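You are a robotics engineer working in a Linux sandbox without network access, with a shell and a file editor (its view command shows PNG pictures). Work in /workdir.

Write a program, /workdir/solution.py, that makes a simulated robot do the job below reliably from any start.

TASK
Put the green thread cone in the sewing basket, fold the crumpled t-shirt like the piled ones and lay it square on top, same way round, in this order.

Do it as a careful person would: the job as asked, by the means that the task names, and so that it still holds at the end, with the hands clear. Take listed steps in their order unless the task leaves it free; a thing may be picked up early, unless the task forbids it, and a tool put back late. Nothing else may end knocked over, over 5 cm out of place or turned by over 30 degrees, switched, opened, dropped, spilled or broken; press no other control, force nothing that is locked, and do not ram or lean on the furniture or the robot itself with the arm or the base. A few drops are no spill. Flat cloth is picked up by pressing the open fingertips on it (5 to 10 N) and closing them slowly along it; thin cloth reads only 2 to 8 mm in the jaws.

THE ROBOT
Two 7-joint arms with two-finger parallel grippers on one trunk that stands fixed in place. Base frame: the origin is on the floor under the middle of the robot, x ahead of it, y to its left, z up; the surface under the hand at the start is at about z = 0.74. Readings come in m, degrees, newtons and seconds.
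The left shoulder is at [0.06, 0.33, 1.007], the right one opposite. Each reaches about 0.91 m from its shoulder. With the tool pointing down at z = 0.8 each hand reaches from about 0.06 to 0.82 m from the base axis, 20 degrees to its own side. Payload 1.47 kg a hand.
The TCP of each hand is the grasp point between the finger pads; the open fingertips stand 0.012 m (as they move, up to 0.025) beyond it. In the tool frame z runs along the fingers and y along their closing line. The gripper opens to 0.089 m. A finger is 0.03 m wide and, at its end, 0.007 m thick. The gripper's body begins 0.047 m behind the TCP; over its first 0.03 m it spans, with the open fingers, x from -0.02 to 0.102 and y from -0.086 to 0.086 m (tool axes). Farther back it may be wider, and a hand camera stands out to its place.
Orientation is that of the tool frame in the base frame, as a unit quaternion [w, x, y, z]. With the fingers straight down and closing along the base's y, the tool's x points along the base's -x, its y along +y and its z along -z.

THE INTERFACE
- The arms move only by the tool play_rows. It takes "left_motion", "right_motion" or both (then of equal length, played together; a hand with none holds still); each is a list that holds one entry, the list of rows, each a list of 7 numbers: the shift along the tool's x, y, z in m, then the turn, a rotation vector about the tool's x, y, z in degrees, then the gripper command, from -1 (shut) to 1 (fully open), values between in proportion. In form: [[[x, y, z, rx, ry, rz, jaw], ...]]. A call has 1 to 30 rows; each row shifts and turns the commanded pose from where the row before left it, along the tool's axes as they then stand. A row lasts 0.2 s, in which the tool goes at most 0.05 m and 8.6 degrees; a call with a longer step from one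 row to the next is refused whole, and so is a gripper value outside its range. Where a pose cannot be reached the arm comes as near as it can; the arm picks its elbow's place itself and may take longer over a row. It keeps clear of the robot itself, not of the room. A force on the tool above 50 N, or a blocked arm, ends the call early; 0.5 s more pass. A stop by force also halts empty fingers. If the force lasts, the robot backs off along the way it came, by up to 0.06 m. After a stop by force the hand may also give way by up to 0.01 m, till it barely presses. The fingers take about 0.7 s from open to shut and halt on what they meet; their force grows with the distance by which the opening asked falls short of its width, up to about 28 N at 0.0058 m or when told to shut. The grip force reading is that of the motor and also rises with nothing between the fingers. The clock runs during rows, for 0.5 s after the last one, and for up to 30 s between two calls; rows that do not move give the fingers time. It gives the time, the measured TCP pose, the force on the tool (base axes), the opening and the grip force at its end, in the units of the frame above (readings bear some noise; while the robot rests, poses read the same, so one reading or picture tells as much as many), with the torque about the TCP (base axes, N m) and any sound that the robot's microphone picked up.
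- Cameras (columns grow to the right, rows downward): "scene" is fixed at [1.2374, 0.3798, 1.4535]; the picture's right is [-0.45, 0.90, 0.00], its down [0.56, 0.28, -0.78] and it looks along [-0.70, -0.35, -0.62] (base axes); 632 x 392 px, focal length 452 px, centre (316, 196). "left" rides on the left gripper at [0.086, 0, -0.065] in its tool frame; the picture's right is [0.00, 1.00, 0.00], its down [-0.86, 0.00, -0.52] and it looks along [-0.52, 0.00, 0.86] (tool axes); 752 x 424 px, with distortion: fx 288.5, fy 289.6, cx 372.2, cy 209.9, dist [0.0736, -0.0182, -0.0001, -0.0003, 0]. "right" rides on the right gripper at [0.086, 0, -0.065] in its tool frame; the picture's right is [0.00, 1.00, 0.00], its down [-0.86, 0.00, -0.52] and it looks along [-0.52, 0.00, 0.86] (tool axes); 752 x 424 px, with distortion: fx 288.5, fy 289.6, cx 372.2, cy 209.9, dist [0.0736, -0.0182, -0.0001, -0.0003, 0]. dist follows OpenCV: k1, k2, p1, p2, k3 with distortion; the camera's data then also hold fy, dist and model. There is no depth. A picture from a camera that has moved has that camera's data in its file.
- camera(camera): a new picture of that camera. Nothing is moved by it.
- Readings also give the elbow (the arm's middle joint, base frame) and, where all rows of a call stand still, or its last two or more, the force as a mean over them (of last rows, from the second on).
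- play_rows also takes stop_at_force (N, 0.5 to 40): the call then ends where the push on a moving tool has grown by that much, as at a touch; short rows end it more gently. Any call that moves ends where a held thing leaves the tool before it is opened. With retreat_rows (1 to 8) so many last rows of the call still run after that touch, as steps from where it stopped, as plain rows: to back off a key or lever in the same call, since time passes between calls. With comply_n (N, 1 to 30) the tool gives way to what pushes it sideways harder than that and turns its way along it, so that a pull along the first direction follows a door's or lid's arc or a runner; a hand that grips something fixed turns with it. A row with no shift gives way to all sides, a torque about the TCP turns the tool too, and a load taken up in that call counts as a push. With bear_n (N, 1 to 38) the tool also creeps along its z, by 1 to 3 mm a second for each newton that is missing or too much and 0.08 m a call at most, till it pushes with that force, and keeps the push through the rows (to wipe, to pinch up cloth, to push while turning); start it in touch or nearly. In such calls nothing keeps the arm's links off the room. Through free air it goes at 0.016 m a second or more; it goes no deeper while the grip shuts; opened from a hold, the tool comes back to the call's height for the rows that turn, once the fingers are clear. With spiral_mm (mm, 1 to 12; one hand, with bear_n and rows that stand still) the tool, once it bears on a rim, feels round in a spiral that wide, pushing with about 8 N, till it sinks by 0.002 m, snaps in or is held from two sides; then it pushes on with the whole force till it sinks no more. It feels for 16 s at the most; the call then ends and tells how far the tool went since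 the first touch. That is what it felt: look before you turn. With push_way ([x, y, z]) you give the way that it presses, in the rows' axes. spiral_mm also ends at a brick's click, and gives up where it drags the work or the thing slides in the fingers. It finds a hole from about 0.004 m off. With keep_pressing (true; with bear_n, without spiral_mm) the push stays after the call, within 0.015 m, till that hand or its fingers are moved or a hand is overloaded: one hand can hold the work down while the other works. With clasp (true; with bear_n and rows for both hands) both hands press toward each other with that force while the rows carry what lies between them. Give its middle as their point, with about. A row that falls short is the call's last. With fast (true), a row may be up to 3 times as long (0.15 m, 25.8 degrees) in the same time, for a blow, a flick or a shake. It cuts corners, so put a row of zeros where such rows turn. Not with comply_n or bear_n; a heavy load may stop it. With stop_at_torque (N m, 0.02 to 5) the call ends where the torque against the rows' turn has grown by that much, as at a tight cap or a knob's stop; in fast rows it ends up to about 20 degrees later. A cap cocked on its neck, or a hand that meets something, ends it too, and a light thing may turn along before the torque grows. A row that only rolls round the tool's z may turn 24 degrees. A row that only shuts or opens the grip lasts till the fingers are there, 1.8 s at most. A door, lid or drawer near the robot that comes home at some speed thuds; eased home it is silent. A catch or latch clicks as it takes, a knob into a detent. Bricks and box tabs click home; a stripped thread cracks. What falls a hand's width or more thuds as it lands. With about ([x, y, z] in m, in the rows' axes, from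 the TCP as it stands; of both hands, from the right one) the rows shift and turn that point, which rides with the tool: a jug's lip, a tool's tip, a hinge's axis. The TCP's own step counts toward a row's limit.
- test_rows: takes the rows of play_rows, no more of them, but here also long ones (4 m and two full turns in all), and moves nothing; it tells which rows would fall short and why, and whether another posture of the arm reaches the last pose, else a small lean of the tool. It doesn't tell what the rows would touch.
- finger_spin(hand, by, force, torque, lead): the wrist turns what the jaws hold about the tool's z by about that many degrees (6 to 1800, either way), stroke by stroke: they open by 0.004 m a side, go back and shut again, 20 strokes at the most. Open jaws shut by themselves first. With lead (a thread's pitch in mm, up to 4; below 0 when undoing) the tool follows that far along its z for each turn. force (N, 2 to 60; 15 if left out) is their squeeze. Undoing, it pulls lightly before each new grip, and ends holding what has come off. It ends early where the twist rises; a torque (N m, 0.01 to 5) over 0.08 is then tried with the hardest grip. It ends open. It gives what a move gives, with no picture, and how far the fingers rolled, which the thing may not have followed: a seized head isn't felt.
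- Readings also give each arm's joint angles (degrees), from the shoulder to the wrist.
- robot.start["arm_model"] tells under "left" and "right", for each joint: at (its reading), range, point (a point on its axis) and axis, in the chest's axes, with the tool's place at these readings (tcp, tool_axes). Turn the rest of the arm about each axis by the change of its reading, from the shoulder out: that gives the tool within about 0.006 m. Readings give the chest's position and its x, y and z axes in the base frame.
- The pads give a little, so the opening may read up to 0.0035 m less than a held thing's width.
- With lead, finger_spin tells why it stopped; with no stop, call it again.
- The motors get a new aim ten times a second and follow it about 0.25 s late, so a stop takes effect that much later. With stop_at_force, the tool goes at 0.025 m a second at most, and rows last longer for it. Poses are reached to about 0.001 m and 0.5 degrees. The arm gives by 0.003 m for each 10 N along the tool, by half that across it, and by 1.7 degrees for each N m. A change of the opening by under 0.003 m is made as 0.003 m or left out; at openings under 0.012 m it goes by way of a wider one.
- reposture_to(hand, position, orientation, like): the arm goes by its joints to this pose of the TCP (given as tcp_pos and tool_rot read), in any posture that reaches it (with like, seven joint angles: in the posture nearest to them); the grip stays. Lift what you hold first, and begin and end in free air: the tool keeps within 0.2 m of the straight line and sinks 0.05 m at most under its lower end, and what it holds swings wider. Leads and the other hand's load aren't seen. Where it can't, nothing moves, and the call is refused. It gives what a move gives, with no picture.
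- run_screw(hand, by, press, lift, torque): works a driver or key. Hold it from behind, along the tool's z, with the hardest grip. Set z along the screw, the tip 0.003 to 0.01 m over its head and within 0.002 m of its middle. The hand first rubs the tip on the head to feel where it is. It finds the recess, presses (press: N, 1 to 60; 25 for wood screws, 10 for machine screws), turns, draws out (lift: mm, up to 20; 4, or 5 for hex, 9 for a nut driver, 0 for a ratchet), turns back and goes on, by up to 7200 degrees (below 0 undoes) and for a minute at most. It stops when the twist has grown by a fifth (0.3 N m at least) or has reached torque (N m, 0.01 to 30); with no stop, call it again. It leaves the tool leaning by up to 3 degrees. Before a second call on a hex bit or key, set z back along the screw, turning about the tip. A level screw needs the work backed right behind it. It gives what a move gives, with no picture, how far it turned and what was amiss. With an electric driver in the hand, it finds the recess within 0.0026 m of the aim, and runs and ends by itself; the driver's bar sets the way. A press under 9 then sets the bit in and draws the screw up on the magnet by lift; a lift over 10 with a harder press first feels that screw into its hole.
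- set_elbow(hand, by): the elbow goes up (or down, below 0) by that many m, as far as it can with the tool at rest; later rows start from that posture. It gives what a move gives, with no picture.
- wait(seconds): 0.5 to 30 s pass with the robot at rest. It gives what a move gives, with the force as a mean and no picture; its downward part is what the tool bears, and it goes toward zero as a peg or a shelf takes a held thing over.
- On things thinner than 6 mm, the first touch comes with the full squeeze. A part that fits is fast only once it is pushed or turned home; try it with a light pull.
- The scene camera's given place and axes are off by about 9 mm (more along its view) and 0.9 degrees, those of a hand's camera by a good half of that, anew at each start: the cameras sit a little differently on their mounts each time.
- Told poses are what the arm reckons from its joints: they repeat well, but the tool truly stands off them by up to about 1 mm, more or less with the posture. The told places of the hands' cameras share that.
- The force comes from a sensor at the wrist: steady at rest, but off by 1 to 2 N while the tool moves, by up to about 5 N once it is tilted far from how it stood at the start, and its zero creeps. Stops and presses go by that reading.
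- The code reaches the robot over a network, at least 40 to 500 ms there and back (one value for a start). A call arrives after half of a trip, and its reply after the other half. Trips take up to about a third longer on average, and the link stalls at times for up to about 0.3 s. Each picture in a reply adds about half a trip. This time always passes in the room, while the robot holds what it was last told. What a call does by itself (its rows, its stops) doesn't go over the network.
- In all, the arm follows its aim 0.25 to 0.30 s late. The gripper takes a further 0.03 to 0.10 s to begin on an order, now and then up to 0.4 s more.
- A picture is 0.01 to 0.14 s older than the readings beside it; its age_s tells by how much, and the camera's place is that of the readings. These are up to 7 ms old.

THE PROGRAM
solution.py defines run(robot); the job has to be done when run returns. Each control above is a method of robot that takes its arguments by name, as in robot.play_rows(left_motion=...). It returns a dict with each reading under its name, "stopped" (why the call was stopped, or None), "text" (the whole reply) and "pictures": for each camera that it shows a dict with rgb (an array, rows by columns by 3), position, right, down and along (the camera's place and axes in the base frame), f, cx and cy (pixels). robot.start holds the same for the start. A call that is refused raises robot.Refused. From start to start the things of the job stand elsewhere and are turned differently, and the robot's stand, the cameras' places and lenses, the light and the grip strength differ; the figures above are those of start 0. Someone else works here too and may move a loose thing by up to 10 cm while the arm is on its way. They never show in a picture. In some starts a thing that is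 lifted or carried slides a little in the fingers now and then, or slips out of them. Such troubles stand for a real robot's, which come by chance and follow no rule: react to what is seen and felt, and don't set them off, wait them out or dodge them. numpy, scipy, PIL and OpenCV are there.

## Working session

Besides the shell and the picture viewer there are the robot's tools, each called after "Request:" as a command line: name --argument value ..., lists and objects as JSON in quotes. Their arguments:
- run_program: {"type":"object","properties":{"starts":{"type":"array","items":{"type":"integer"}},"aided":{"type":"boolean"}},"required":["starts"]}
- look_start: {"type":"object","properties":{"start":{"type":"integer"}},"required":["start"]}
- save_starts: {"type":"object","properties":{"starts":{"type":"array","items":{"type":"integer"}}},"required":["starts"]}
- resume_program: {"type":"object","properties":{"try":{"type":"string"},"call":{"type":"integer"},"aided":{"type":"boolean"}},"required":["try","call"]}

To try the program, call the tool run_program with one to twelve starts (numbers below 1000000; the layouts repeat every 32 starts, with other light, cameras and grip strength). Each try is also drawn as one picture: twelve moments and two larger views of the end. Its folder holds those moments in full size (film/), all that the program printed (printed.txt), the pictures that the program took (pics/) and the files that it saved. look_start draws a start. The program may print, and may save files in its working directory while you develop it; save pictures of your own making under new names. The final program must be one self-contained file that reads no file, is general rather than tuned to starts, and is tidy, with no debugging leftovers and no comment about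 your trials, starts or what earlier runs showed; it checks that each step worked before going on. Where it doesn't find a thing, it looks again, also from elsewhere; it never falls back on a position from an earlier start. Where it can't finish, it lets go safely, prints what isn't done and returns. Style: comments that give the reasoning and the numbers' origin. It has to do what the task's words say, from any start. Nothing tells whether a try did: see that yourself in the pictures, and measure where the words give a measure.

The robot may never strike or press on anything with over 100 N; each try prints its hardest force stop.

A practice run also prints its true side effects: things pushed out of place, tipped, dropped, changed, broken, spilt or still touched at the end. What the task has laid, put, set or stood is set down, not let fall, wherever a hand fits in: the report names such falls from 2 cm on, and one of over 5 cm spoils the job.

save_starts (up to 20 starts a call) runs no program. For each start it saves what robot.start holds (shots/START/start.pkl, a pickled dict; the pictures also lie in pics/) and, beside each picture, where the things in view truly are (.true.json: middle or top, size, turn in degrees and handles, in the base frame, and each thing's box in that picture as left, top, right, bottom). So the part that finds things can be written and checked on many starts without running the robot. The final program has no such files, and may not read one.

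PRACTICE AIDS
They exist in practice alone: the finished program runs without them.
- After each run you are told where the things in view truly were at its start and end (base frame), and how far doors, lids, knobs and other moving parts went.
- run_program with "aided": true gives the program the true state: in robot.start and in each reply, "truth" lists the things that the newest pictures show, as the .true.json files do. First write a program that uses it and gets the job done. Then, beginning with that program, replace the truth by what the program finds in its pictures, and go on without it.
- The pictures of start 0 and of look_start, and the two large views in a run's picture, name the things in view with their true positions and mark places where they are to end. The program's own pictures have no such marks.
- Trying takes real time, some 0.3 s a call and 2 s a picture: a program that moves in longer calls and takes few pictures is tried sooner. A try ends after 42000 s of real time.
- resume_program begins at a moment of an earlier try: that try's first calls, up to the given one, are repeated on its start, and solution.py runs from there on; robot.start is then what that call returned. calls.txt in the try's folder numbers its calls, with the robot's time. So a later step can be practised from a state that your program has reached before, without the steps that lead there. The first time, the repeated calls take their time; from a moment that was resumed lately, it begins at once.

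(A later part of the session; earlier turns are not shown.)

```bash
cd /workdir && cat dev/aid.py dev/variants.py; echo -----; cat dev/mock.py dev/all.sh dev/lay.py; echo ----; tail -n 60 dev/x/x3.py; ls runs
```

```text
# ---- development only
import pickle, time, sys
STARTS = {0: [0.4229, 0.1881, 1.0064], 1: [0.4008, 0.2316, 1.0875], 2: [0.4634, 0.3403, 1.0649], 3: [0.429, 0.1727, 1.0275], 4: [0.4471, 0.1191, 1.02], 5: [0.4415, 0.1383, 1.0484], 6: [0.3639, 0.1447, 1.1001], 7: [0.4097, 0.2157, 1.0776], 8: [0.3759, 0.2706, 1.0668], 9: [0.4031, 0.2278, 1.0805], 10: [0.4786, 0.3463, 1.0396], 11: [0.4926, 0.4005, 1.0634], 12: [0.4458, 0.1242, 1.0285], 13: [0.395, 0.2418, 1.1045], 14: [0.4441, 0.1297, 0.9952], 15: [0.4159, 0.2031, 1.0649], 16: [0.4027, 0.2282, 1.038], 17: [0.4164, 0.2017, 1.0438], 18: [0.446, 0.1243, 0.9993], 19: [0.5328, 0.0913, 1.0197], 20: [0.4339, 0.1612, 1.0258], 21: [0.4484, 0.1149, 1.0575], 22: [0.4597, 0.053, 1.0097], 23: [0.4797, 0.3523, 1.0806], 24: [0.3678, 0.1334, 1.0809], 25: [0.4547, 0.0861, 1.0265], 26: [0.5057, 0.4333, 1.0519], 27: [0.4327, 0.3914, 1.0019], 28: [0.4342, 0.1582, 1.0634], 29: [0.3712, 0.2766, 1.0846], 30: [0.3953, 0.3588, 1.061], 31: [0.458, 0.4666, 1.1038]}
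def which(robot):
    return min(STARTS, key=lambda s: np.linalg.norm(np.array(STARTS[s]) - robot.start['left_tcp_pos']))
_log = open('log.txt', 'a')
def log(*a):
    print(*a, file=_log, flush=True)
class Spy:
    def __init__(self, robot):
        self.r = robot; self.start = robot.start; self.Refused = robot.Refused; self.truth = robot.start.get('truth'); self.n = 0; self.k = 0
    def __getattr__(self, name):
        f = getattr(self.r, name)
        def call(**k):
            t0 = time.time(); self.n += 1
            try:
                r = f(**k)
            except self.r.Refused as e:
                log(self.n, name, 'REFUSED', e); raise
            if r.get('truth'): self.truth = r['truth']
            fr = sys._getframe(1)
            while fr.f_code.co_name in ('move', 'picture', 'feasible', 'reset', 'view', 'go', 'look', 'through', 'look_at_cloth', '<dictcomp>', '<listcomp>', '<genexpr>'): fr = fr.f_back
            tag = '%d %s %s:%d' % (self.n, name[:4], fr.f_code.co_name, fr.f_lineno)
            if name == 'test_rows':
                'short' in r['text'] and log(tag, r['text'][:300].replace('\n', ' | '))
            elif name == 'camera':
                self.k += 1
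                fn = '%03d_%s' % (self.n, fr.f_code.co_name)
                pickle.dump((r['pictures'][k['camera']], self.truth, {a: b for a, b in r.items() if a != 'pictures'}, state()), open(fn + '.pkl', 'wb'))
                log(tag, k['camera'], [(t['own_corners'], t['neck'], t['lies_open']) for t in self.truth or [] if t['name'] == 'yellow t-shirt'])
            else:
                hs = [h for h in HANDS if h + '_motion' in k or k.get('hand') == h]
                log(tag, 't=%.1f r=%.0f' % (r['time'], time.time() - t0), *['%s%s F%s w%.4f j%s' % (h[0], np.round(r[h + '_tcp_pos'], 3), np.round(r[h + '_force'], 1), r[h + '_gripper_width'], np.round(r[h + '_joint angles']).astype(int)) for h in hs],
                    *['\n   !! ' + l[:200] for l in r['text'].splitlines() if 'out of reach' in l or 'stopped' in l or 'sound' in l or 'heard' in l])
            return r
        return call
    def thing(self, name):
        return [t for t in self.truth if t['name'] == name]
    def corners(self):
        return np.array(self.thing('yellow t-shirt')[0]['own_corners'])

BENCH = []
def state():
    if not BENCH: return None
    d = {k: v for k, v in BENCH[0].__dict__.items() if k != 'arms'}
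    if d['pile']: d['pile'] = dict(d['pile'].__dict__)
    d['at'] = dict(BENCH[0].arms.at)
    return d
def _trouble(self, *a):
    Exception.__init__(self, *a); f = sys._getframe(1)
    f.f_back.f_code.co_name in ('arcs', '<listcomp>') and 'arcs' in (f.f_back.f_code.co_name, f.f_back.f_back.f_code.co_name) or log('   TROUBLE', *a, f.f_code.co_name, f.f_back.f_code.co_name, f.f_back.f_back.f_code.co_name)
Trouble.__init__ = _trouble
def _wrap(cls, name, after):
    f = getattr(cls, name)
    def g(self, *a, **k):
        r = f(self, *a, **k); after(self, r, *a, **k); return r
    setattr(cls, name, g)
_wrap(Bench, '__init__', lambda s, r, *a: BENCH.append(s))
_wrap(Bench, 'survey', lambda s, r: log('   SURVEY', {k: (np.round(v, 4).tolist() if not isinstance(v, dict) else {a: np.round(b, 4).tolist() for a, b in v.items()}) for k, v in state().items() if k != 'at'}))
_wrap(Fit, '__init__', lambda s, r, c, *a: log('   FIT score %.2f hem %d sleeves %d area %.3f angle %.0f face_up %s' % (s.score(s.frame), s.shows_hem(), s.shows_sleeves(), area(c.outline), wrap(s.frame.angle), s.face_up()), s.frame.origin.round(3)))
_wrap(Folder, 'strip', lambda s, r, *a: log('   STRIP', r[0].origin.round(3), '%.1f length %.3f width %.3f' % (r[0].angle, r[1], r[2])))
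_wrap(Bench, 'best_pair', lambda s, r, o: log('   PAIR', [len(v) for v in o.values()], r and (round(r[0]), [(p[0][3:6].round().tolist(), p[-1][3:6].round().tolist()) for p in r[1].values()])))
_wrap(Spreader, 'take', lambda s, r, h: log('   TAKE', h.kind, r, [c.xy.round(3) for c in h.corners]))
_run = run
def run(robot):
    n = which(robot); globals().update(VARIANTS.get(n, {})); log('start', n, VARIANTS.get(n))
    _run(Spy(robot))

def _v(hem, inset, side, sbite, lean, sweep, scoop, bite, put):
    return dict(HEM_GRIP=hem, INSET=inset, SIDE_GRIP=side, SIDE_BITE=sbite, END_LEAN=lean, SWEEP=sweep, SCOOP=scoop, BITE=bite, PUT_LEAN=put)
VARIANTS = {
 1: _v('diagonal', 0.014, 'across', 0.022, 25, 0.02, 45, 0.03, 60),
 7: _v('along', 0.014, 'across', 0.022, 25, 0.0, 0, 0.03, 60),
 10: _v('diagonal', 0.010, 'along', 0.022, 25, 0.0, 55, 0.04, 60),
 13: _v('along', 0.014, 'across', 0.016, 0, 0.02, 30, 0.03, 45),
 4: _v('along', 0.018, 'along', 0.022, 25, 0.02, 45, 0.04, 60),
 27: _v('diagonal', 0.014, 'across', 0.022, 0, 0.0, 55, 0.03, 30),
 16: _v('along', 0.014, 'across', 0.016, 25, 0.0, 0, 0.04, 45),
 3: _v('diagonal', 0.010, 'across', 0.016, 25, 0.02, 45, 0.035, 60),
 22: _v('along', 0.010, 'along', 0.022, 0, 0.0, 45, 0.03, 45),
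 26: _v('diagonal', 0.018, 'across', 0.022, 25, 0.02, 45, 0.04, 60),
 0: _v('along', 0.014, 'across', 0.028, 25, 0.02, 30, 0.04, 0),
 21: _v('diagonal', 0.014, 'across', 0.022, 25, 0.0, 0, 0.025, 60)}
-----
# crude stand-in for the robot: flat painted world, scripted shirt states
import sys,pickle,os,numpy as np,cv2
os.makedirs('/tmp/mock',exist_ok=True)
src=open('/workdir/solution.py').read(); os.chdir('/tmp/mock'); open('log.txt','w')
G={'__name__':'s'}; exec(compile(src,'solution.py','exec'),G); globals().update({k:v for k,v in G.items() if k[0]!='_'})
n=int(sys.argv[1]); st=pickle.load(open(f'/workdir/shots/{n}/start.pkl','rb')); Lay=pickle.load(open('/workdir/dev/layouts.pkl','rb'))[n]
script=sys.argv[2].split(',') if len(sys.argv)>2 else ['line','diag','sleeves','flatup','inline','sleeves','flat','half','strip','packet','none']
class Mock:
    class Refused(Exception): pass
    def __init__(s):
        s.start=st; s.p={h:np.array(st[h+'_tcp_pos'],float) for h in HANDS}; s.R={h:Rotation.from_quat(np.roll(st[h+'_tool_rot'],-1)).as_matrix() for h in HANDS}
        s.w={h:0.089 for h in HANDS}; s.t=0; s.cone=Lay['cone'].copy(); s.has=None; s.shape='heap'; s.k=0; s.shut={h:False for h in HANDS}; s.maxspan=0; s.mingap=1
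    def reply(s,**k):
        d=dict(time=s.t,stopped=None,text='',pictures={})
        for h in HANDS:
            d.update({h+'_tcp_pos':s.p[h].tolist(),h+'_tool_rot':np.roll(Rotation.from_matrix(s.R[h]).as_quat(),1).tolist(),h+'_force':[0,0,0],h+'_gripper_width':max(s.w[h],0.04 if s.has==h else 0.003),h+'_joint angles':[0]*7})
        d.update(k); return d
    def test_rows(s,**k): return dict(text='every row is in reach')
    def reposture_to(s,hand,position,orientation,like):
        s.p[hand]=np.array(position); s.R[hand]=Rotation.from_quat(np.roll(orientation,-1)).as_matrix(); s.t+=3; return s.reply()
    def play_rows(s,stop_at_force=None,**k):
        both=any(s.shut[h] and s.has!=h for h in HANDS)
        for key,rows in k.items():
            h=key[:-7]; assert 1<=len(rows[0])<=30
            for r in rows[0]:
                assert np.linalg.norm(r[:3])<=0.05 and np.linalg.norm(r[3:6])<=8.6,r
                s.p[h]=s.p[h]+s.R[h]@r[:3]; s.R[h]=s.R[h]@Rotation.from_rotvec(np.radians(r[3:6])).as_matrix(); s.w[h]=(r[6]+1)/2*0.089
                q=Arms.measured(type('A',(),dict(reading=s.reply()))(),h,s.w[h]); sp=span(h,q)
                if sp>0.645 or sp<0.17: print('span',h,round(sp,3),q.round(2),sys._getframe(3).f_code.co_name)
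                if hand_points(q)[:,2].min()<0.738 and not stop_at_force: print('table',h,q.round(3),sys._getframe(3).f_code.co_name)
                if s.w[h]<1e-6 and not s.shut[h]:
                    s.shut[h]=True
                    if dist(s.p[h][:2],s.cone)<0.03: s.has=h
                if s.w[h]>0.01 and s.shut[h]:
                    s.shut[h]=False
                    if s.has==h: s.has=None; s.cone=s.p[h][:2].copy()
        s.t+=0.2*len(rows[0])+0.6
        if both and not any(s.shut.values()) and s.k<len(script): s.shape=script[s.k]; s.k+=1; s.put={h:s.p[h][:2].copy() for h in HANDS}
        return s.reply()
    def camera(s,camera):
        if camera=='scene': return s.reply(pictures={'scene':st['pictures']['scene']})
        b=G['BENCH'][0]; Y=(205,150,35); pic=dict(st['pictures'][camera]); R=s.R[camera]
        pic.update(position=s.p[camera]+R@CAMERA,right=R@[0,1,0],down=R@unit([-.86,0,-.52]),along=R@unit([-.52,0,.86]))
        v=View(pic); im=np.full((424,752,3),90,np.uint8)
        def poly(P,z,c):
            P=sampled(np.array(P),0.01)[0]; px=v.pixels(np.c_[P,np.full(len(P),z)]); px=px[px[:,0]>-999]
            if len(px)>2: cv2.fillPoly(im,[np.round(px*8).astype(np.int32)],c,shift=3)
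        def disc(c,r): return [c+r*direction(a) for a in range(0,360,20)]
        e=Lay['edge']; im[:]=(210,200,180); poly([(e-0.4,-1),(e,-1),(e,1),(e-0.4,1)],0.74,(90,90,90))
        poly(rectangle(Lay['basket'],direction(Lay['byaw']),.14,.18),0.79,(30,110,190)); u=direction(np.clip(Lay['pyaw'],-35,35))
        poly(rectangle(Lay['pile'],u,.225,.185),0.782,Y); poly(disc(Lay['pile']-0.015*u,0.012),0.782,(220,60,40)); poly(rectangle(Lay['pile']-0.075*u,u,0.01,0.08),0.782,(150,140,50))
        f=Frame((b.hem_line(),b.centre[1]),0)
        if s.shape in('flat','flatup','half','strip','packet'):
            if not hasattr(s,'spot'): s.spot=b.folding_place()
            f=s.spot
        hold=[h for h in HANDS if s.shut[h] and s.has!=h]
        if hold and s.shape=='heap':
            p=s.p[hold[0]][:2]; poly(rectangle(p-(0,0.17*SIDE[hold[0]]),direction(90),0.34,0.06),0.745,Y)
        elif s.shape=='heap': poly(rectangle(Lay['heap'],direction(20),0.19,0.17),0.745,Y)
        elif s.shape=='line': poly(rectangle(np.array([b.hem_line()+0.12,b.centre[1]]),direction(90),0.4,0.08),0.745,Y)
        elif s.shape=='none': pass
        elif s.shape in('half','strip','packet'):
            poly(f.place([(max(u,0.205) if s.shape=='packet' else u,np.clip(v,-1 if s.shape=='half' else -0.093,0.093)) for u,v in sampled(PATTERN,0.005)[0]]),0.745,Y)
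        elif s.shape=='diag':
            g=Frame(f.origin+(0.08,-0.15),55); poly(g.place([p for p in PATTERN if not (p[0]==0 and p[1]>0)]),0.745,Y); poly(disc(g.place(FLOWER),0.012),0.745,(220,60,40))
        elif s.shape=='sleeves': poly(Frame(f.origin+(0.31,0),180).place([p for p in PATTERN if p[0]<0.39]),0.745,Y)
        elif s.shape=='inline':
            a,c=s.put['left'],s.put['right']; d=np.array([0,np.sign(b.centre[1]-a[1])*0.2]); poly([a,c,(a+c)/2+d],0.745,Y)
        else:
            poly(f.place(PATTERN),0.745,Y)
            if s.shape=='flatup': poly(disc(f.place(FLOWER),0.012),0.745,(220,60,40))
        if not s.has: poly(disc(s.cone,0.022),0.775,(20,90,40))
        pic['rgb']=im; return dict(pictures={camera:pic})
m=Mock(); G['run'](m); print(n,'edge %.2f y0 %.2f'%(G['BENCH'][0].edge,G['BENCH'][0].centre[1]),hasattr(m,'spot') and (m.spot.origin.round(2).tolist(),m.spot.angle),m.shape,'time %.0f'%m.t,'calls',len(open('log.txt').readlines()),[l.strip()[:90] for l in open('log.txt') if 'TROUBLE' in l or 'TAKE' in l or 'PAIR' in l][:32] if len(sys.argv)>3 else [l.strip()[8:90] for l in open('log.txt') if 'TROUBLE' in l][:4])
for n in ${1:-$(seq 0 31)}; do python3 dev/mock.py $n line,sleeves,flatup,inline,sleeves,flat,half,strip,packet,none 2>&1 | grep -v "^span right 0.1[5-7]\|^  [0-9]" | cut -c1-210 | tail -3 | grep -v "none time.*\[\]"; done
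import sys,pickle,glob
exec(''.join(open(f).read() for f in sorted(glob.glob('src/[a-g]_*.py'))))
LAY=pickle.load(open('dev/layouts.pkl','rb'))
def bench_of(n):
    L=LAY[n]; b=Bench.__new__(Bench); b.table=0.74; b.pile_level=0.774; b.edge=L['edge']
    b.basket=rectangle(L['basket'],direction(L['byaw']),.14,.18); u=direction(np.clip(L['pyaw'],-35,35))
    b.pile=Pile(np.array(L['pile']),u,0.221,0.184,np.array(L['pile']))
    b.centre=np.array([b.hem_line()+LENGTH/2,(b.basket[:,1].min()+b.pile.outline[:,1].max())/2]); return b
----
    arms.move(right=[changed(s, z=bench.table + 0.02)])
    arms.move(touch=force, right=[changed(s, z=bench.table - 0.015)])
    s = arms.at["right"]
    to = centre if to is None else to
    arms.move(turn=6.0, step=0.02, right=[changed(s, yaw=yaw + turn, xy=to)])
    arms.move(right=[changed(arms.at["right"], z=bench.table + 0.08)])

def slide_pile(bench, side, by):
    """push the pile from one side (+1 left) by a vector"""
    arms, pile = bench.arms, bench.pile
    out = side * perp(pile.up)
    yaw = heading(-out)
    yaw = 180 + wrap(yaw - 180)
    at = lambda d, z: within_reach("right", pose(pile.centre + out * (pile.width / 2 + 0.015) + d, bench.table + z, yaw, -10 * out, OPEN))
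    bench.go_alone("right", at(0.03 * out, 0.1))
    arms.move(right=[at(0.03 * out, -0.004)])
    arms.move(step=0.012, right=[at(0 * out, -0.004), at(by, -0.004), at(by + 0.02 * out, 0.0), at(by + 0.03 * out, 0.12)])
    pile.centre = pile.centre + by

def lay_two(bench, frame, length, width, lean=45):
    """frame: origin at the fold edge's middle, up toward the collar"""
    arms, pile = bench.arms, bench.pile
    half, bite, gap = width / 2 - 0.026, 0.022, 0.05
    options = {}
    for h in HANDS:
        start = frame.place((bite, -SIDE[h] * half)); options[h] = []
        for cost, grip in bench.grips(h, start, frame.up, gap, slack=0):
            closing = axes(grip)[:2, 1]
            opened = changed(grip, xy=grip[XY] - closing * np.sign(closing @ frame.up) * (gap / 2 - 0.002))
            options[h].append((cost, [opened, changed(grip, gap=0.0)]))
    paths = bench.best_pair(options)[1]
    bench.pinch({h: p[0] for h, p in paths.items()}, {h: p[1] for h, p in paths.items()})
    at = dict(arms.at)
    yaws = {h: at[h][YAW] - wrap(frame.angle + 180) for h in HANDS}
    L, top = length - bite, bench.pile_top
    def both(xy, z, angle, lean):
        across = direction(angle + 90)
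        return {h: within_reach(h, pose(xy + SIDE[h] * half * across, z, yaws[h] + angle, lean * direction(angle) - 10 * SIDE[h] * across)) for h in HANDS}
    def through(*st, **k): arms.move(**{h: [s[h] for s in st] for h in HANDS}, **k)
    a0, a1 = wrap(frame.angle + 180), heading(pile.up)
    through(both(frame.place((bite + 0.02, 0)), bench.table + 0.07, a0, 0), both(frame.place((bite + 0.1, 0)), bench.table + 0.16, a0, 0),
            both(frame.place((bite + 0.15, 0)), top + L + 0.02, a0, 0), step=0.025)
    arms.picture("scene")
    near = pile.centre - pile.up * (pile.length / 2 - bite)
    P = lambda d, h, lean: both(near + pile.up * d, top + h, a1, lean)
    through(P(L - 0.02, L + 0.02, 10), step=0.025)
    through(P(L - 0.02, L - 0.01, 15), P(L / 2, L / 2 + 0.015, 35), P(0.025, 0.035, lean), P(0, 0.02, lean), step=0.02)
    bench.release(*HANDS)

def experiment(bench, key):
    arms, pile = bench.arms, bench.pile
    frame, length, width = packet(bench)
    c = frame.place((length / 2 - 0.01, 0))
    spin_one(bench, c, frame.angle, 180, to=np.array([0.5, 0.02]))
    slide_pile(bench, -1, np.array([-0.02, 0.14]))
    bench.see_pile(bench.look("right", pile.centre, 0.45))
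    bench.look("right", (0.5, 0.02), 0.42)
    frame, length, width = packet(bench, 180)
    lay_two(bench, frame, length, width)
    final_looks(bench)
002_start1
004_start1
005_start1
006_start1
006_start13
007_start1
007_start10
007_start13
007_start17
007_start23
007_start7
008_start1
008_start10
008_start11
008_start13
008_start17
008_start23
008_start7
008_start9
009_start0
009_start16
009_start22
009_start26
010_start0
010_start1
010_start10
010_start13
010_start16
010_start21
010_start22
010_start26
010_start27
010_start3
010_start4
010_start7
011_start0
011_start1
011_start10
011_start13
011_start16
011_start21
011_start22
011_start26
011_start27
011_start3
011_start4
011_start7
012_start0
012_start1
012_start10
012_start13
012_start16
012_start21
012_start22
012_start26
012_start27
012_start3
012_start4
012_start7
013_start3
014_start3
015_start3
016_start3
017_start3
018_start3
```

```bash
cd /workdir && ls runs/015_start3 runs/012_start3 | head -120; cat dev/seq.py dev/mp.py dev/show.py dev/crop.py; cat runs/015_start3/printed.txt
```

```text
runs/012_start3:
005_survey.pkl
008_survey.pkl
011_calibrate.pkl
014_calibrate.pkl
017_calibrate.pkl
020_calibrate.pkl
023_calibrate.pkl
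026_calibrate.pkl
029_calibrate.pkl
032_calibrate.pkl
036_survey.pkl
039_run.pkl
042_find.pkl
045_find.pkl
049_carry.pkl
054_follow_basket.pkl
061_find.pkl
065_find.pkl
068_run.pkl
072_run.pkl
083_run.pkl
096_run.pkl
108_run.pkl
121_run.pkl
135_run.pkl
147_run.pkl
160_run.pkl
172_run.pkl
185_run.pkl
191_fold.pkl
198_fold_side.pkl
201_fold_side.pkl
207_fold.pkl
213_fold_side.pkl
216_fold_side.pkl
222_fold.pkl
229_pile_up.pkl
232_pile_up.pkl
237_pile_up.pkl
239_pile_up.pkl
241_pile_up.pkl
244_pile_up.pkl
249_pile_up.pkl
252_pile_up.pkl
253_pile_up.pkl
calls.txt
film
film.png
log.txt
pics
printed.txt
solution.py

runs/015_start3:
002_packet.pkl
016_experiment.pkl
020_experiment.pkl
021_packet.pkl
027_lay_two.pkl
035_final_looks.pkl
038_final_looks.pkl
calls.txt
film
film.png
log.txt
pics
printed.txt
solution.py
# usage: seq.py run starts... [-s scale] [-f first_call] [-m maxcols]: one row per start of the cloth pictures as maps, with the grips that followed
import sys,pickle,glob,re,os
exec(''.join(open(f).read() for f in sorted(glob.glob('src/[a-d]_*.py'))))
a=sys.argv[1:]; opt=dict(s=0.62,f=0,m=9,n='run|shake|change|fold|pile|sprea|tidy|neat|check',w=0)
for k in list(opt):
    if '-'+k in a: i=a.index('-'+k); opt[k]=type(opt[k])(a[i+1]); del a[i:i+2]
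rows=[]
for n in a[1:]:
    d=f'runs/{a[0]}_start{n}'; L=open(d+'/log.txt').read().splitlines(); ims=[]
    first=next((i for i,l in enumerate(L) if re.match(r'\s+FIT',l)),0)
    cams=[(i,l) for i,l in enumerate(L) if ' came ' in l and i>=first-1 and 'scene' not in l]
    for k,(i,l) in enumerate(cams):
        c=int(l.split()[0]); f=glob.glob(d+'/%03d_*.pkl'%c)[0]
        if c<opt['f'] or not re.search(opt['n'],f.split('/')[-1]): continue
        nxt=L[i+1:cams[k+1][0]] if k+1<len(cams) else L[i+1:]
        if len(nxt)==1 and k+1<len(cams) and nxt[0].split()[2].split(':')[0]==l.split()[2].split(':')[0] and 'run' in f: continue
        p=pickle.load(open(f,'rb')); st=p[3]; hand=l.split()[3]; m=View(p[0],st['fix'][hand]).map(0.746).copy()
        t=[t for t in p[1] or [] if t['name']=='yellow t-shirt']
        if t:
            for j,q in enumerate(t[0]['own_corners']): cv2.circle(m,tuple(to_cell(q[:2]).astype(int)),4,(255,0,0) if j<2 else (0,0,255),-1)
        for x in nxt:
            if re.match(r'\d+ play pinch',x):
                for h,v in re.findall(r' ([lr])\[([^\]]*)\]',x): cv2.circle(m,tuple(to_cell(np.array(v.split(),float)[:2]).astype(int)),8,(0,0,0),2)
        cen=st['centre'] if 'pile' not in f else (st['centre']+st['pile']['centre'])/2
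        cc=to_cell(cen).astype(int); m=np.pad(m,((200,200),(200,200),(0,0)))[cc[1]+65:cc[1]+325,cc[0]+50:cc[0]+350][::-1,::-1,::-1].copy()
        m=cv2.resize(m,None,fx=opt['s'],fy=opt['s'],interpolation=cv2.INTER_AREA)
        txt=['%s:%d '%(n,c)+' '.join(x.split()[2] for x in nxt if 'FIT' in x)+' '+' '.join(x.split()[1][:4]+x.split()[2][0] for x in nxt if 'TAKE' in x and 'None' not in x)]+[x.strip()[8:36] for x in nxt if 'TROUBLE' in x][:2]
        for j,x in enumerate(txt): cv2.putText(m,x,(2,11+12*j),0,0.38,(0,0,0) if j==0 else (0,0,200),1,cv2.LINE_AA)
        ims.append(m)
    ims=ims if opt['w'] else ims[:opt['m']]
    for i in range(0,len(ims),opt['m']): rows.append(np.hstack((ims[i:i+opt['m']]+[ims[0]*0]*opt['m'])[:opt['m']]))
cv2.imwrite('dev/v.png',np.vstack(rows))
# usage: mp.py cols scale pkls... : maps (x up, y left) around the work centre, with true corners
import sys,pickle,glob,re,os
exec(''.join(open(f).read() for f in sorted(glob.glob('src/[a-d]_*.py'))))
cols=int(sys.argv[1]); sc=float(sys.argv[2]); ims=[]
z=float(os.environ.get('Z',0.746)); H=int(os.environ.get('H',130)); W=int(os.environ.get('W',140))
for f in sys.argv[3:]:
    p=pickle.load(open(f,'rb')); st=p[3]
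    hand='right' if dist(p[0]['position'],st['at']['right'][:3])<dist(p[0]['position'],st['at']['left'][:3]) else 'left'
    v=View(p[0],st['fix'][hand]); t=[t for t in p[1] or [] if t['name']=='yellow t-shirt']
    cen=np.array(st['centre'])
    if os.environ.get('C')=='shirt' and t: cen=np.array(t[0]['centre'][:2])
    if os.environ.get('C')=='pile': cen=st['pile']['centre']
    cell=CELL/sc
    r,c=np.mgrid[:int(2*H*sc),:int(2*W*sc)]
    pts=np.stack([cen[0]+H*CELL-r*cell,cen[1]+W*CELL-c*cell,np.full(r.shape,z)],-1)
    m=cv2.remap(np.ascontiguousarray(p[0]['rgb']),v.pixels(pts).astype(np.float32),None,cv2.INTER_CUBIC)[:,:,::-1].copy()
    px=lambda q:(int((cen[1]+W*CELL-q[1])/cell),int((cen[0]+H*CELL-q[0])/cell))
    if t:
        for j,q in enumerate(t[0]['own_corners']): cv2.circle(m,px(q),3,(0,0,255) if j<2 else (255,0,0),-1)
    for k in range(-8,9):
        x=round(cen[0]*20+k)/20; y=round(cen[1]*20+k)/20
        cv2.putText(m,'-%.2f'%x,(0,px((x,0))[1]+3),0,0.3,(0,0,0),1); k%2 or cv2.putText(m,'|%.2f'%y,(px((0,y))[0]-1,m.shape[0]-3),0,0.3,(0,0,0),1)
    cv2.putText(m,f.replace('runs/','')[:-4],(40,12),0,0.42,(0,0,0),1,cv2.LINE_AA); ims.append(m)
while len(ims)%cols: ims.append(ims[0]*0)
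cv2.imwrite('dev/v.png',np.vstack([np.hstack(ims[i:i+cols]) for i in range(0,len(ims),cols)]))
import sys,cv2,glob,numpy as np,pickle,os
# usage: show.py cols scale items...   item = png path or pkl path
cols=int(sys.argv[1]); sc=float(sys.argv[2]); ims=[]
for f in sys.argv[3:]:
    im=pickle.load(open(f,'rb'))[0]['rgb'][:,:,::-1].copy() if f.endswith('pkl') else cv2.imread(f)
    W,H=int(752*sc),int(424*sc)
    k=min(W/im.shape[1],H/im.shape[0]); im=cv2.resize(im,None,fx=k,fy=k,interpolation=cv2.INTER_AREA if k<1 else cv2.INTER_CUBIC)
    c=np.zeros((H,W,3),np.uint8); c[:im.shape[0],:im.shape[1]]=im[:H,:W]
    t=f.replace('runs/','').replace('/pics','').rsplit('.',1)[0]
    cv2.putText(c,t,(3,13),0,0.45,(0,0,0),3);cv2.putText(c,t,(3,13),0,0.45,(255,255,255),1); ims.append(c)
while len(ims)%cols: ims.append(np.zeros_like(ims[0]))
cv2.imwrite('/workdir/dev/v.png',np.vstack([np.hstack(ims[i:i+cols]) for i in range(0,len(ims),cols)]))
# usage: crop.py cols scale x0 y0 x1 y1 files
import sys,pickle,cv2,numpy as np
cols=int(sys.argv[1]); sc=float(sys.argv[2]); x0,y0,x1,y1=map(int,sys.argv[3:7]); ims=[]
for f in sys.argv[7:]:
    m=cv2.resize(np.ascontiguousarray(pickle.load(open(f,'rb'))[0]['rgb'][y0:y1,x0:x1,::-1]),None,fx=sc,fy=sc,interpolation=cv2.INTER_CUBIC)
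    cv2.putText(m,f.replace('runs/','')[:-4],(2,12),0,0.42,(0,0,0),1,cv2.LINE_AA); ims.append(m)
while len(ims)%cols: ims.append(ims[0]*0)
cv2.imwrite('dev/v.png',np.vstack([np.hstack(ims[i:i+cols]) for i in range(0,len(ims),cols)]))
```

```bash
cd /workdir && python3 - <<'E'
import pickle,numpy as np
L=pickle.load(open('dev/layouts.pkl','rb'))
for n in range(32):
    l=L[n]; print(n,{k:(np.round(v,2).tolist()) for k,v in l.items()})
E
```

```text
0 {'edge': 0.34, 'heap': [0.66, -0.1], 'pile': [0.73, -0.45], 'pyaw': -21.0, 'basket': [0.62, 0.32], 'byaw': -110.0, 'cone': [0.52, -0.33]}
1 {'edge': 0.19, 'heap': [0.51, 0.04], 'pile': [0.47, -0.43], 'pyaw': 22.0, 'basket': [0.51, 0.4], 'byaw': -62.0, 'cone': [0.28, -0.22]}
2 {'edge': 0.36, 'heap': [0.59, 0.04], 'pile': [0.6, -0.3], 'pyaw': -17.0, 'basket': [0.7, 0.49], 'byaw': -102.0, 'cone': [0.44, 0.01]}
3 {'edge': 0.29, 'heap': [0.6, -0.01], 'pile': [0.67, -0.4], 'pyaw': -10.0, 'basket': [0.5, 0.4], 'byaw': -120.0, 'cone': [0.37, -0.27]}
4 {'edge': 0.19, 'heap': [0.53, -0.11], 'pile': [0.56, -0.48], 'pyaw': -2.0, 'basket': [0.38, 0.29], 'byaw': -85.0, 'cone': [0.39, -0.33]}
5 {'edge': 0.25, 'heap': [0.53, -0.05], 'pile': [0.53, -0.43], 'pyaw': 0.0, 'basket': [0.46, 0.34], 'byaw': -65.0, 'cone': [0.41, -0.25]}
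6 {'edge': 0.23, 'heap': [0.48, -0.12], 'pile': [0.57, -0.43], 'pyaw': 3.0, 'basket': [0.42, 0.34], 'byaw': -129.0, 'cone': [0.34, -0.37]}
7 {'edge': 0.2, 'heap': [0.51, 0.04], 'pile': [0.46, -0.33], 'pyaw': 13.0, 'basket': [0.41, 0.45], 'byaw': -81.0, 'cone': [0.24, -0.26]}
8 {'edge': 0.26, 'heap': [0.55, 0.07], 'pile': [0.55, -0.29], 'pyaw': 22.0, 'basket': [0.53, 0.51], 'byaw': -74.0, 'cone': [0.38, -0.02]}
9 {'edge': 0.19, 'heap': [0.48, -0.05], 'pile': [0.37, -0.43], 'pyaw': 35.0, 'basket': [0.46, 0.39], 'byaw': -84.0, 'cone': [0.28, -0.18]}
10 {'edge': 0.25, 'heap': [0.5, -0.03], 'pile': [0.6, -0.36], 'pyaw': -16.0, 'basket': [0.59, 0.44], 'byaw': -106.0, 'cone': [0.29, -0.2]}
11 {'edge': 0.21, 'heap': [0.45, 0.11], 'pile': [0.45, -0.3], 'pyaw': -22.0, 'basket': [0.47, 0.48], 'byaw': -56.0, 'cone': [0.26, -0.04]}
12 {'edge': 0.19, 'heap': [0.46, -0.04], 'pile': [0.4, -0.5], 'pyaw': 11.0, 'basket': [0.47, 0.28], 'byaw': -64.0, 'cone': [0.4, -0.27]}
13 {'edge': 0.19, 'heap': [0.45, -0.04], 'pile': [0.55, -0.4], 'pyaw': -22.0, 'basket': [0.53, 0.37], 'byaw': -62.0, 'cone': [0.35, -0.14]}
14 {'edge': 0.4, 'heap': [0.6, -0.1], 'pile': [0.6, -0.48], 'pyaw': 0.0, 'basket': [0.67, 0.3], 'byaw': -82.0, 'cone': [0.57, -0.29]}
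15 {'edge': 0.2, 'heap': [0.51, -0.07], 'pile': [0.45, -0.43], 'pyaw': 72.51, 'basket': [0.36, 0.36], 'byaw': -98.0, 'cone': [0.37, -0.23]}
16 {'edge': 0.19, 'heap': [0.48, -0.08], 'pile': [0.33, -0.4], 'pyaw': -2.0, 'basket': [0.37, 0.37], 'byaw': -104.0, 'cone': [0.24, -0.21]}
17 {'edge': 0.2, 'heap': [0.5, 0.02], 'pile': [0.55, -0.36], 'pyaw': -6.0, 'basket': [0.44, 0.45], 'byaw': -110.0, 'cone': [0.33, -0.26]}
18 {'edge': 0.32, 'heap': [0.62, -0.15], 'pile': [0.57, -0.52], 'pyaw': 10.3, 'basket': [0.7, 0.24], 'byaw': -71.0, 'cone': [0.51, -0.33]}
19 {'edge': 0.23, 'heap': [0.55, -0.18], 'pile': [0.55, -0.54], 'pyaw': -3.0, 'basket': [0.52, 0.23], 'byaw': -80.0, 'cone': [0.36, -0.37]}
20 {'edge': 0.28, 'heap': [0.59, -0.15], 'pile': [0.49, -0.5], 'pyaw': 3.0, 'basket': [0.58, 0.27], 'byaw': -97.0, 'cone': [0.41, -0.26]}
21 {'edge': 0.39, 'heap': [0.7, -0.11], 'pile': [0.66, -0.53], 'pyaw': -6.0, 'basket': [0.59, 0.29], 'byaw': -97.0, 'cone': [0.57, -0.36]}
22 {'edge': 0.29, 'heap': [0.59, -0.21], 'pile': [0.67, -0.59], 'pyaw': -26.0, 'basket': [0.53, 0.21], 'byaw': -54.0, 'cone': [0.37, -0.36]}
23 {'edge': 0.2, 'heap': [0.49, 0.12], 'pile': [0.54, -0.3], 'pyaw': -1.0, 'basket': [0.5, 0.48], 'byaw': -126.0, 'cone': [0.28, -0.1]}
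24 {'edge': 0.38, 'heap': [0.62, -0.12], 'pile': [0.7, -0.45], 'pyaw': -29.05, 'basket': [0.62, 0.27], 'byaw': -117.0, 'cone': [0.51, -0.31]}
25 {'edge': 0.16, 'heap': [0.52, -0.13], 'pile': [0.48, -0.49], 'pyaw': -8.0, 'basket': [0.35, 0.29], 'byaw': -114.0, 'cone': [0.29, -0.34]}
26 {'edge': 0.39, 'heap': [0.66, 0.22], 'pile': [0.66, -0.17], 'pyaw': 11.0, 'basket': [0.62, 0.58], 'byaw': -112.0, 'cone': [0.51, 0.06]}
27 {'edge': 0.24, 'heap': [0.5, 0.08], 'pile': [0.54, -0.22], 'pyaw': 3.0, 'basket': [0.45, 0.55], 'byaw': -90.0, 'cone': [0.31, -0.19]}
28 {'edge': 0.24, 'heap': [0.49, -0.11], 'pile': [0.52, -0.47], 'pyaw': 30.0, 'basket': [0.57, 0.34], 'byaw': -79.0, 'cone': [0.34, -0.31]}
29 {'edge': 0.29, 'heap': [0.63, 0.17], 'pile': [0.64, -0.25], 'pyaw': -11.0, 'basket': [0.63, 0.57], 'byaw': 0, 'cone': [0.43, -0.17]}
30 {'edge': 0.29, 'heap': [0.55, 0.1], 'pile': [0.55, -0.29], 'pyaw': 23.0, 'basket': [0.6, 0.54], 'byaw': -89.0, 'cone': [0.44, -0.08]}
31 {'edge': 0.28, 'heap': [0.59, 0.1], 'pile': [0.64, -0.27], 'pyaw': 5.0, 'basket': [0.6, 0.54], 'byaw': -114.0, 'cone': [0.43, -0.02]}
```

View /workdir/runs/015_start3/film.png

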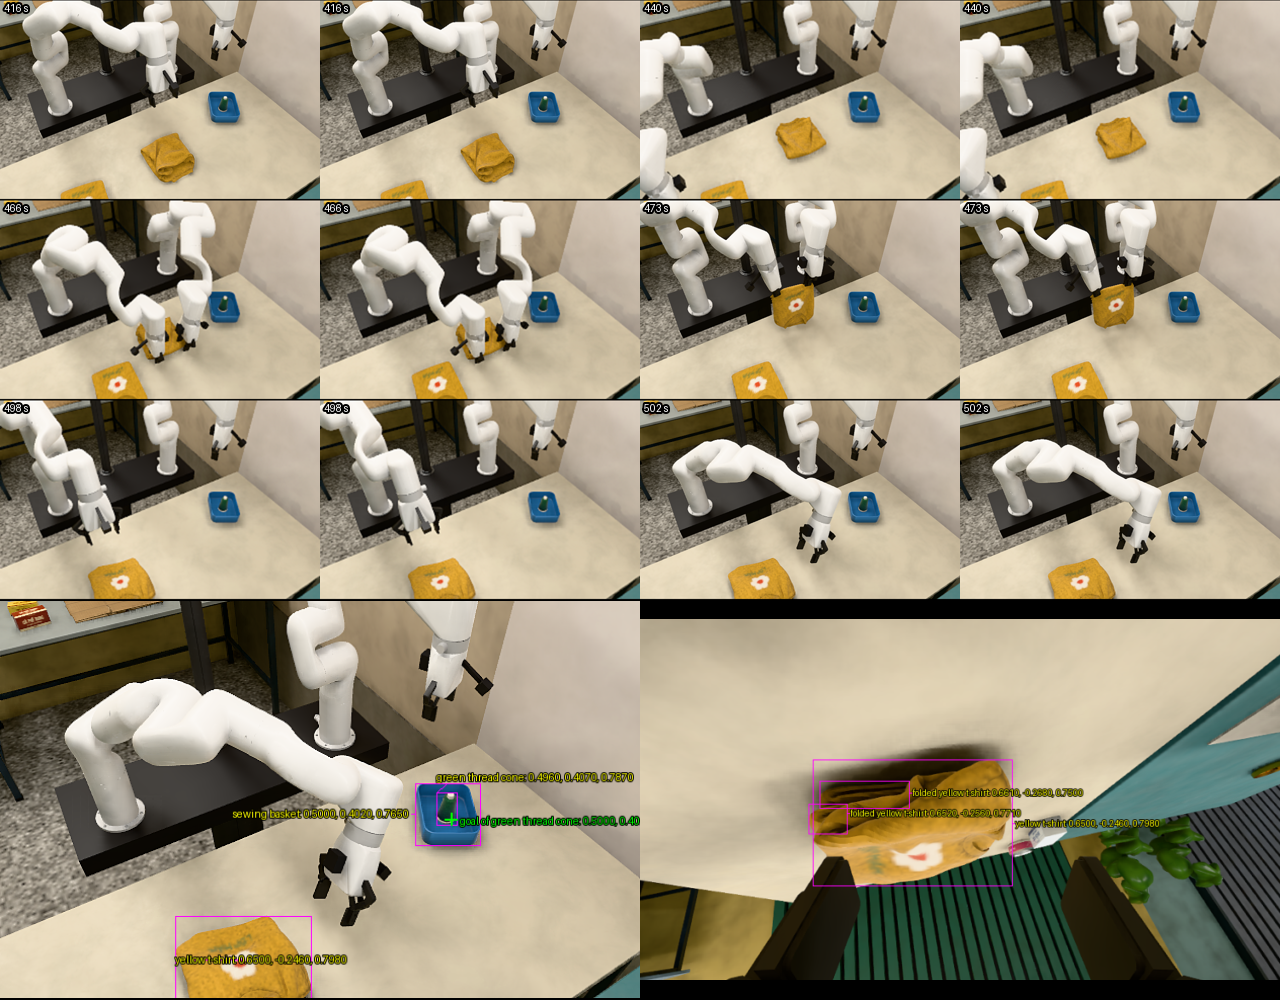

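```bash
cd /workdir && python3 dev/seq.py 012 3 1 21 -m 7 -s 0.7 -w 1 -n 'run|fold' && python3 -c "
import pickle
p=pickle.load(open('runs/015_start3/035_final_looks.pkl','rb'))
for t in p[1]: print(t)
"
```

```text
{'name': 'green thread cone', 'centre': [0.496, 0.407, 0.787], 'size': [0.048, 0.048, 0.086], 'yaw': 136.0, 'tilt': 0, 'foot_top_z': [0.744, 0.83]}
{'name': 'tee basket', 'top': [0.5, 0.402, 0.744], 'size': [0.132, 0.172], 'yaw': -120.0}
{'name': 'yellow t-shirt', 'centre': [0.65, -0.246, 0.798], 'corners': [[0.569, -0.148, 0.803], [0.546, -0.339, 0.798], [0.723, -0.354, 0.793], [0.742, -0.141, 0.774]], 'top_z': 0.826, 'own_corners': [[0.734, -0.168, 0.762], [0.682, -0.314, 0.801], [0.69, -0.254, 0.795], [0.724, -0.207, 0.783]], 'lies_open': 0.3, 'neck': [0.747, -0.268, 0.786]}
{'name': 'folded yellow t-shirt', 'centre': [0.652, -0.256, 0.771], 'size': [0.189, 0.229, 0.021], 'yaw': -96.0, 'tilt': 0, 'foot_top_z': [0.761, 0.782]}
{'name': 'sewing basket', 'centre': [0.5, 0.402, 0.765], 'size': [0.14, 0.18, 0.05], 'yaw': -120.0, 'tilt': 0, 'foot_top_z': [0.74, 0.79]}
```

View /workdir/dev/v.png

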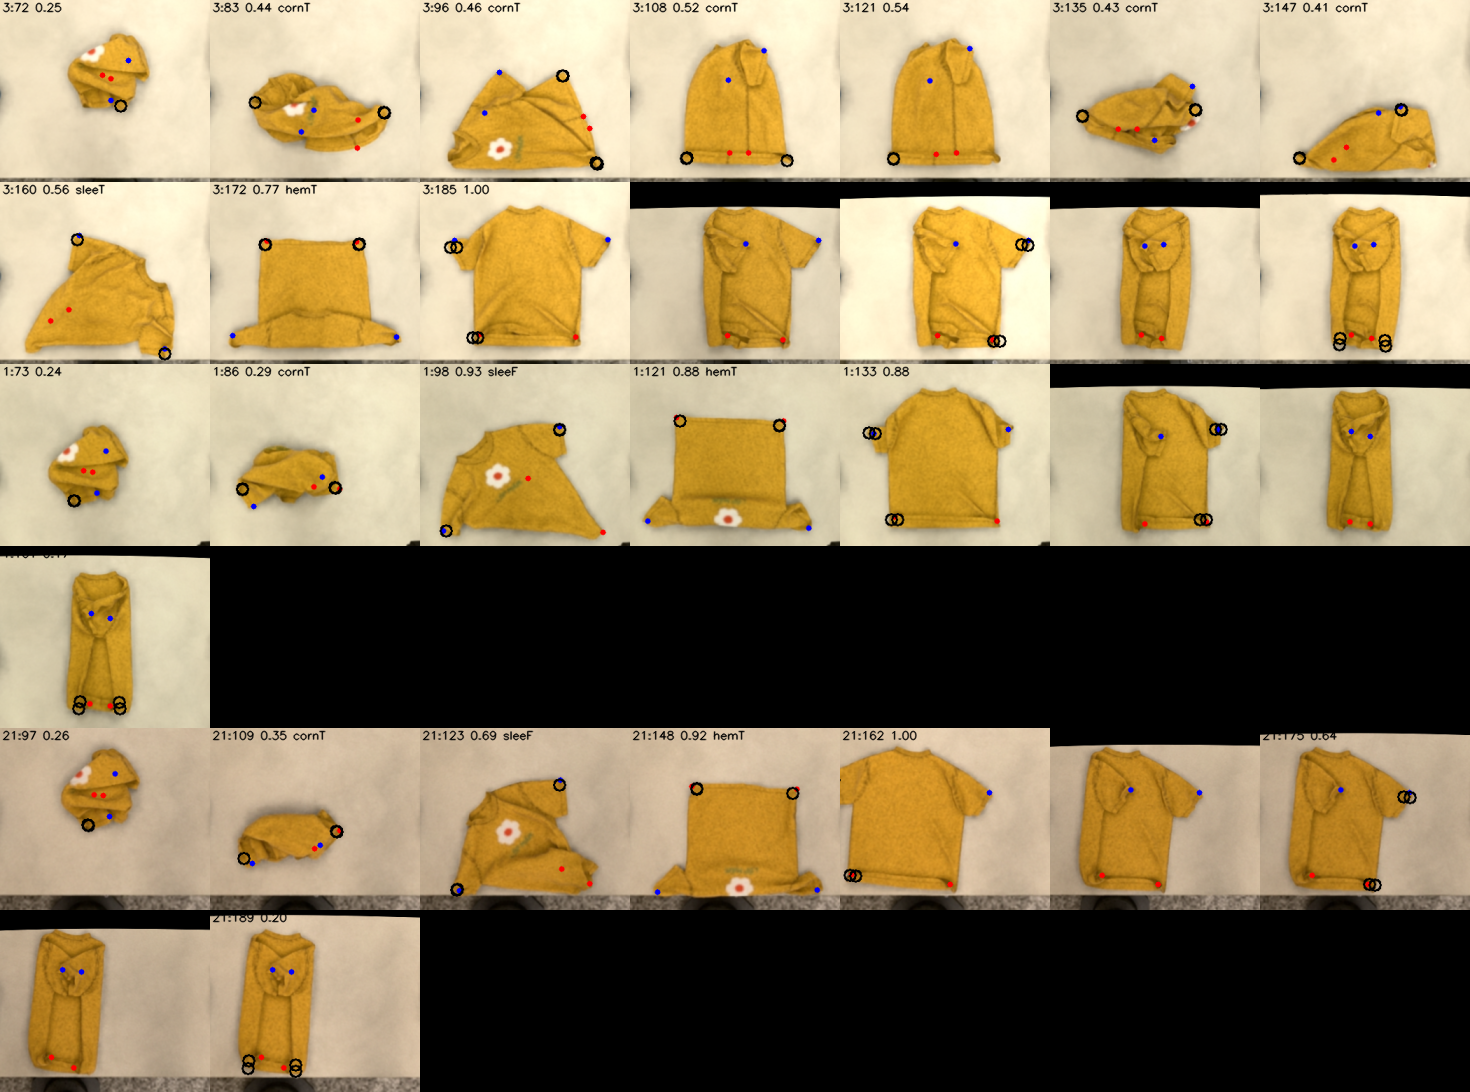

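```bash
cd /workdir && for n in 1 3 21 4 13 16 0 27 10 7; do ls runs/012_start$n/*pile_up.pkl 2>/dev/null | tr '\n' ' ' | sed 's/runs\/012_start//g'; echo; done; python3 dev/show.py 5 0.42 $(for n in 1 3 21; do ls runs/012_start$n/*pile_up.pkl | tail -n 8 | sed -n '1p;3p;4p;5p;7p'; done) runs/013_start3/*.pkl runs/014_start3/*.pkl
```

```text
1/174_pile_up.pkl 1/178_pile_up.pkl 1/183_pile_up.pkl 1/185_pile_up.pkl 1/187_pile_up.pkl 1/190_pile_up.pkl 1/194_pile_up.pkl 1/197_pile_up.pkl 1/198_pile_up.pkl 
3/229_pile_up.pkl 3/232_pile_up.pkl 3/237_pile_up.pkl 3/239_pile_up.pkl 3/241_pile_up.pkl 3/244_pile_up.pkl 3/249_pile_up.pkl 3/252_pile_up.pkl 3/253_pile_up.pkl 
21/199_pile_up.pkl 21/202_pile_up.pkl 21/207_pile_up.pkl 21/209_pile_up.pkl 21/211_pile_up.pkl 21/214_pile_up.pkl 21/219_pile_up.pkl 21/222_pile_up.pkl 21/223_pile_up.pkl 
```

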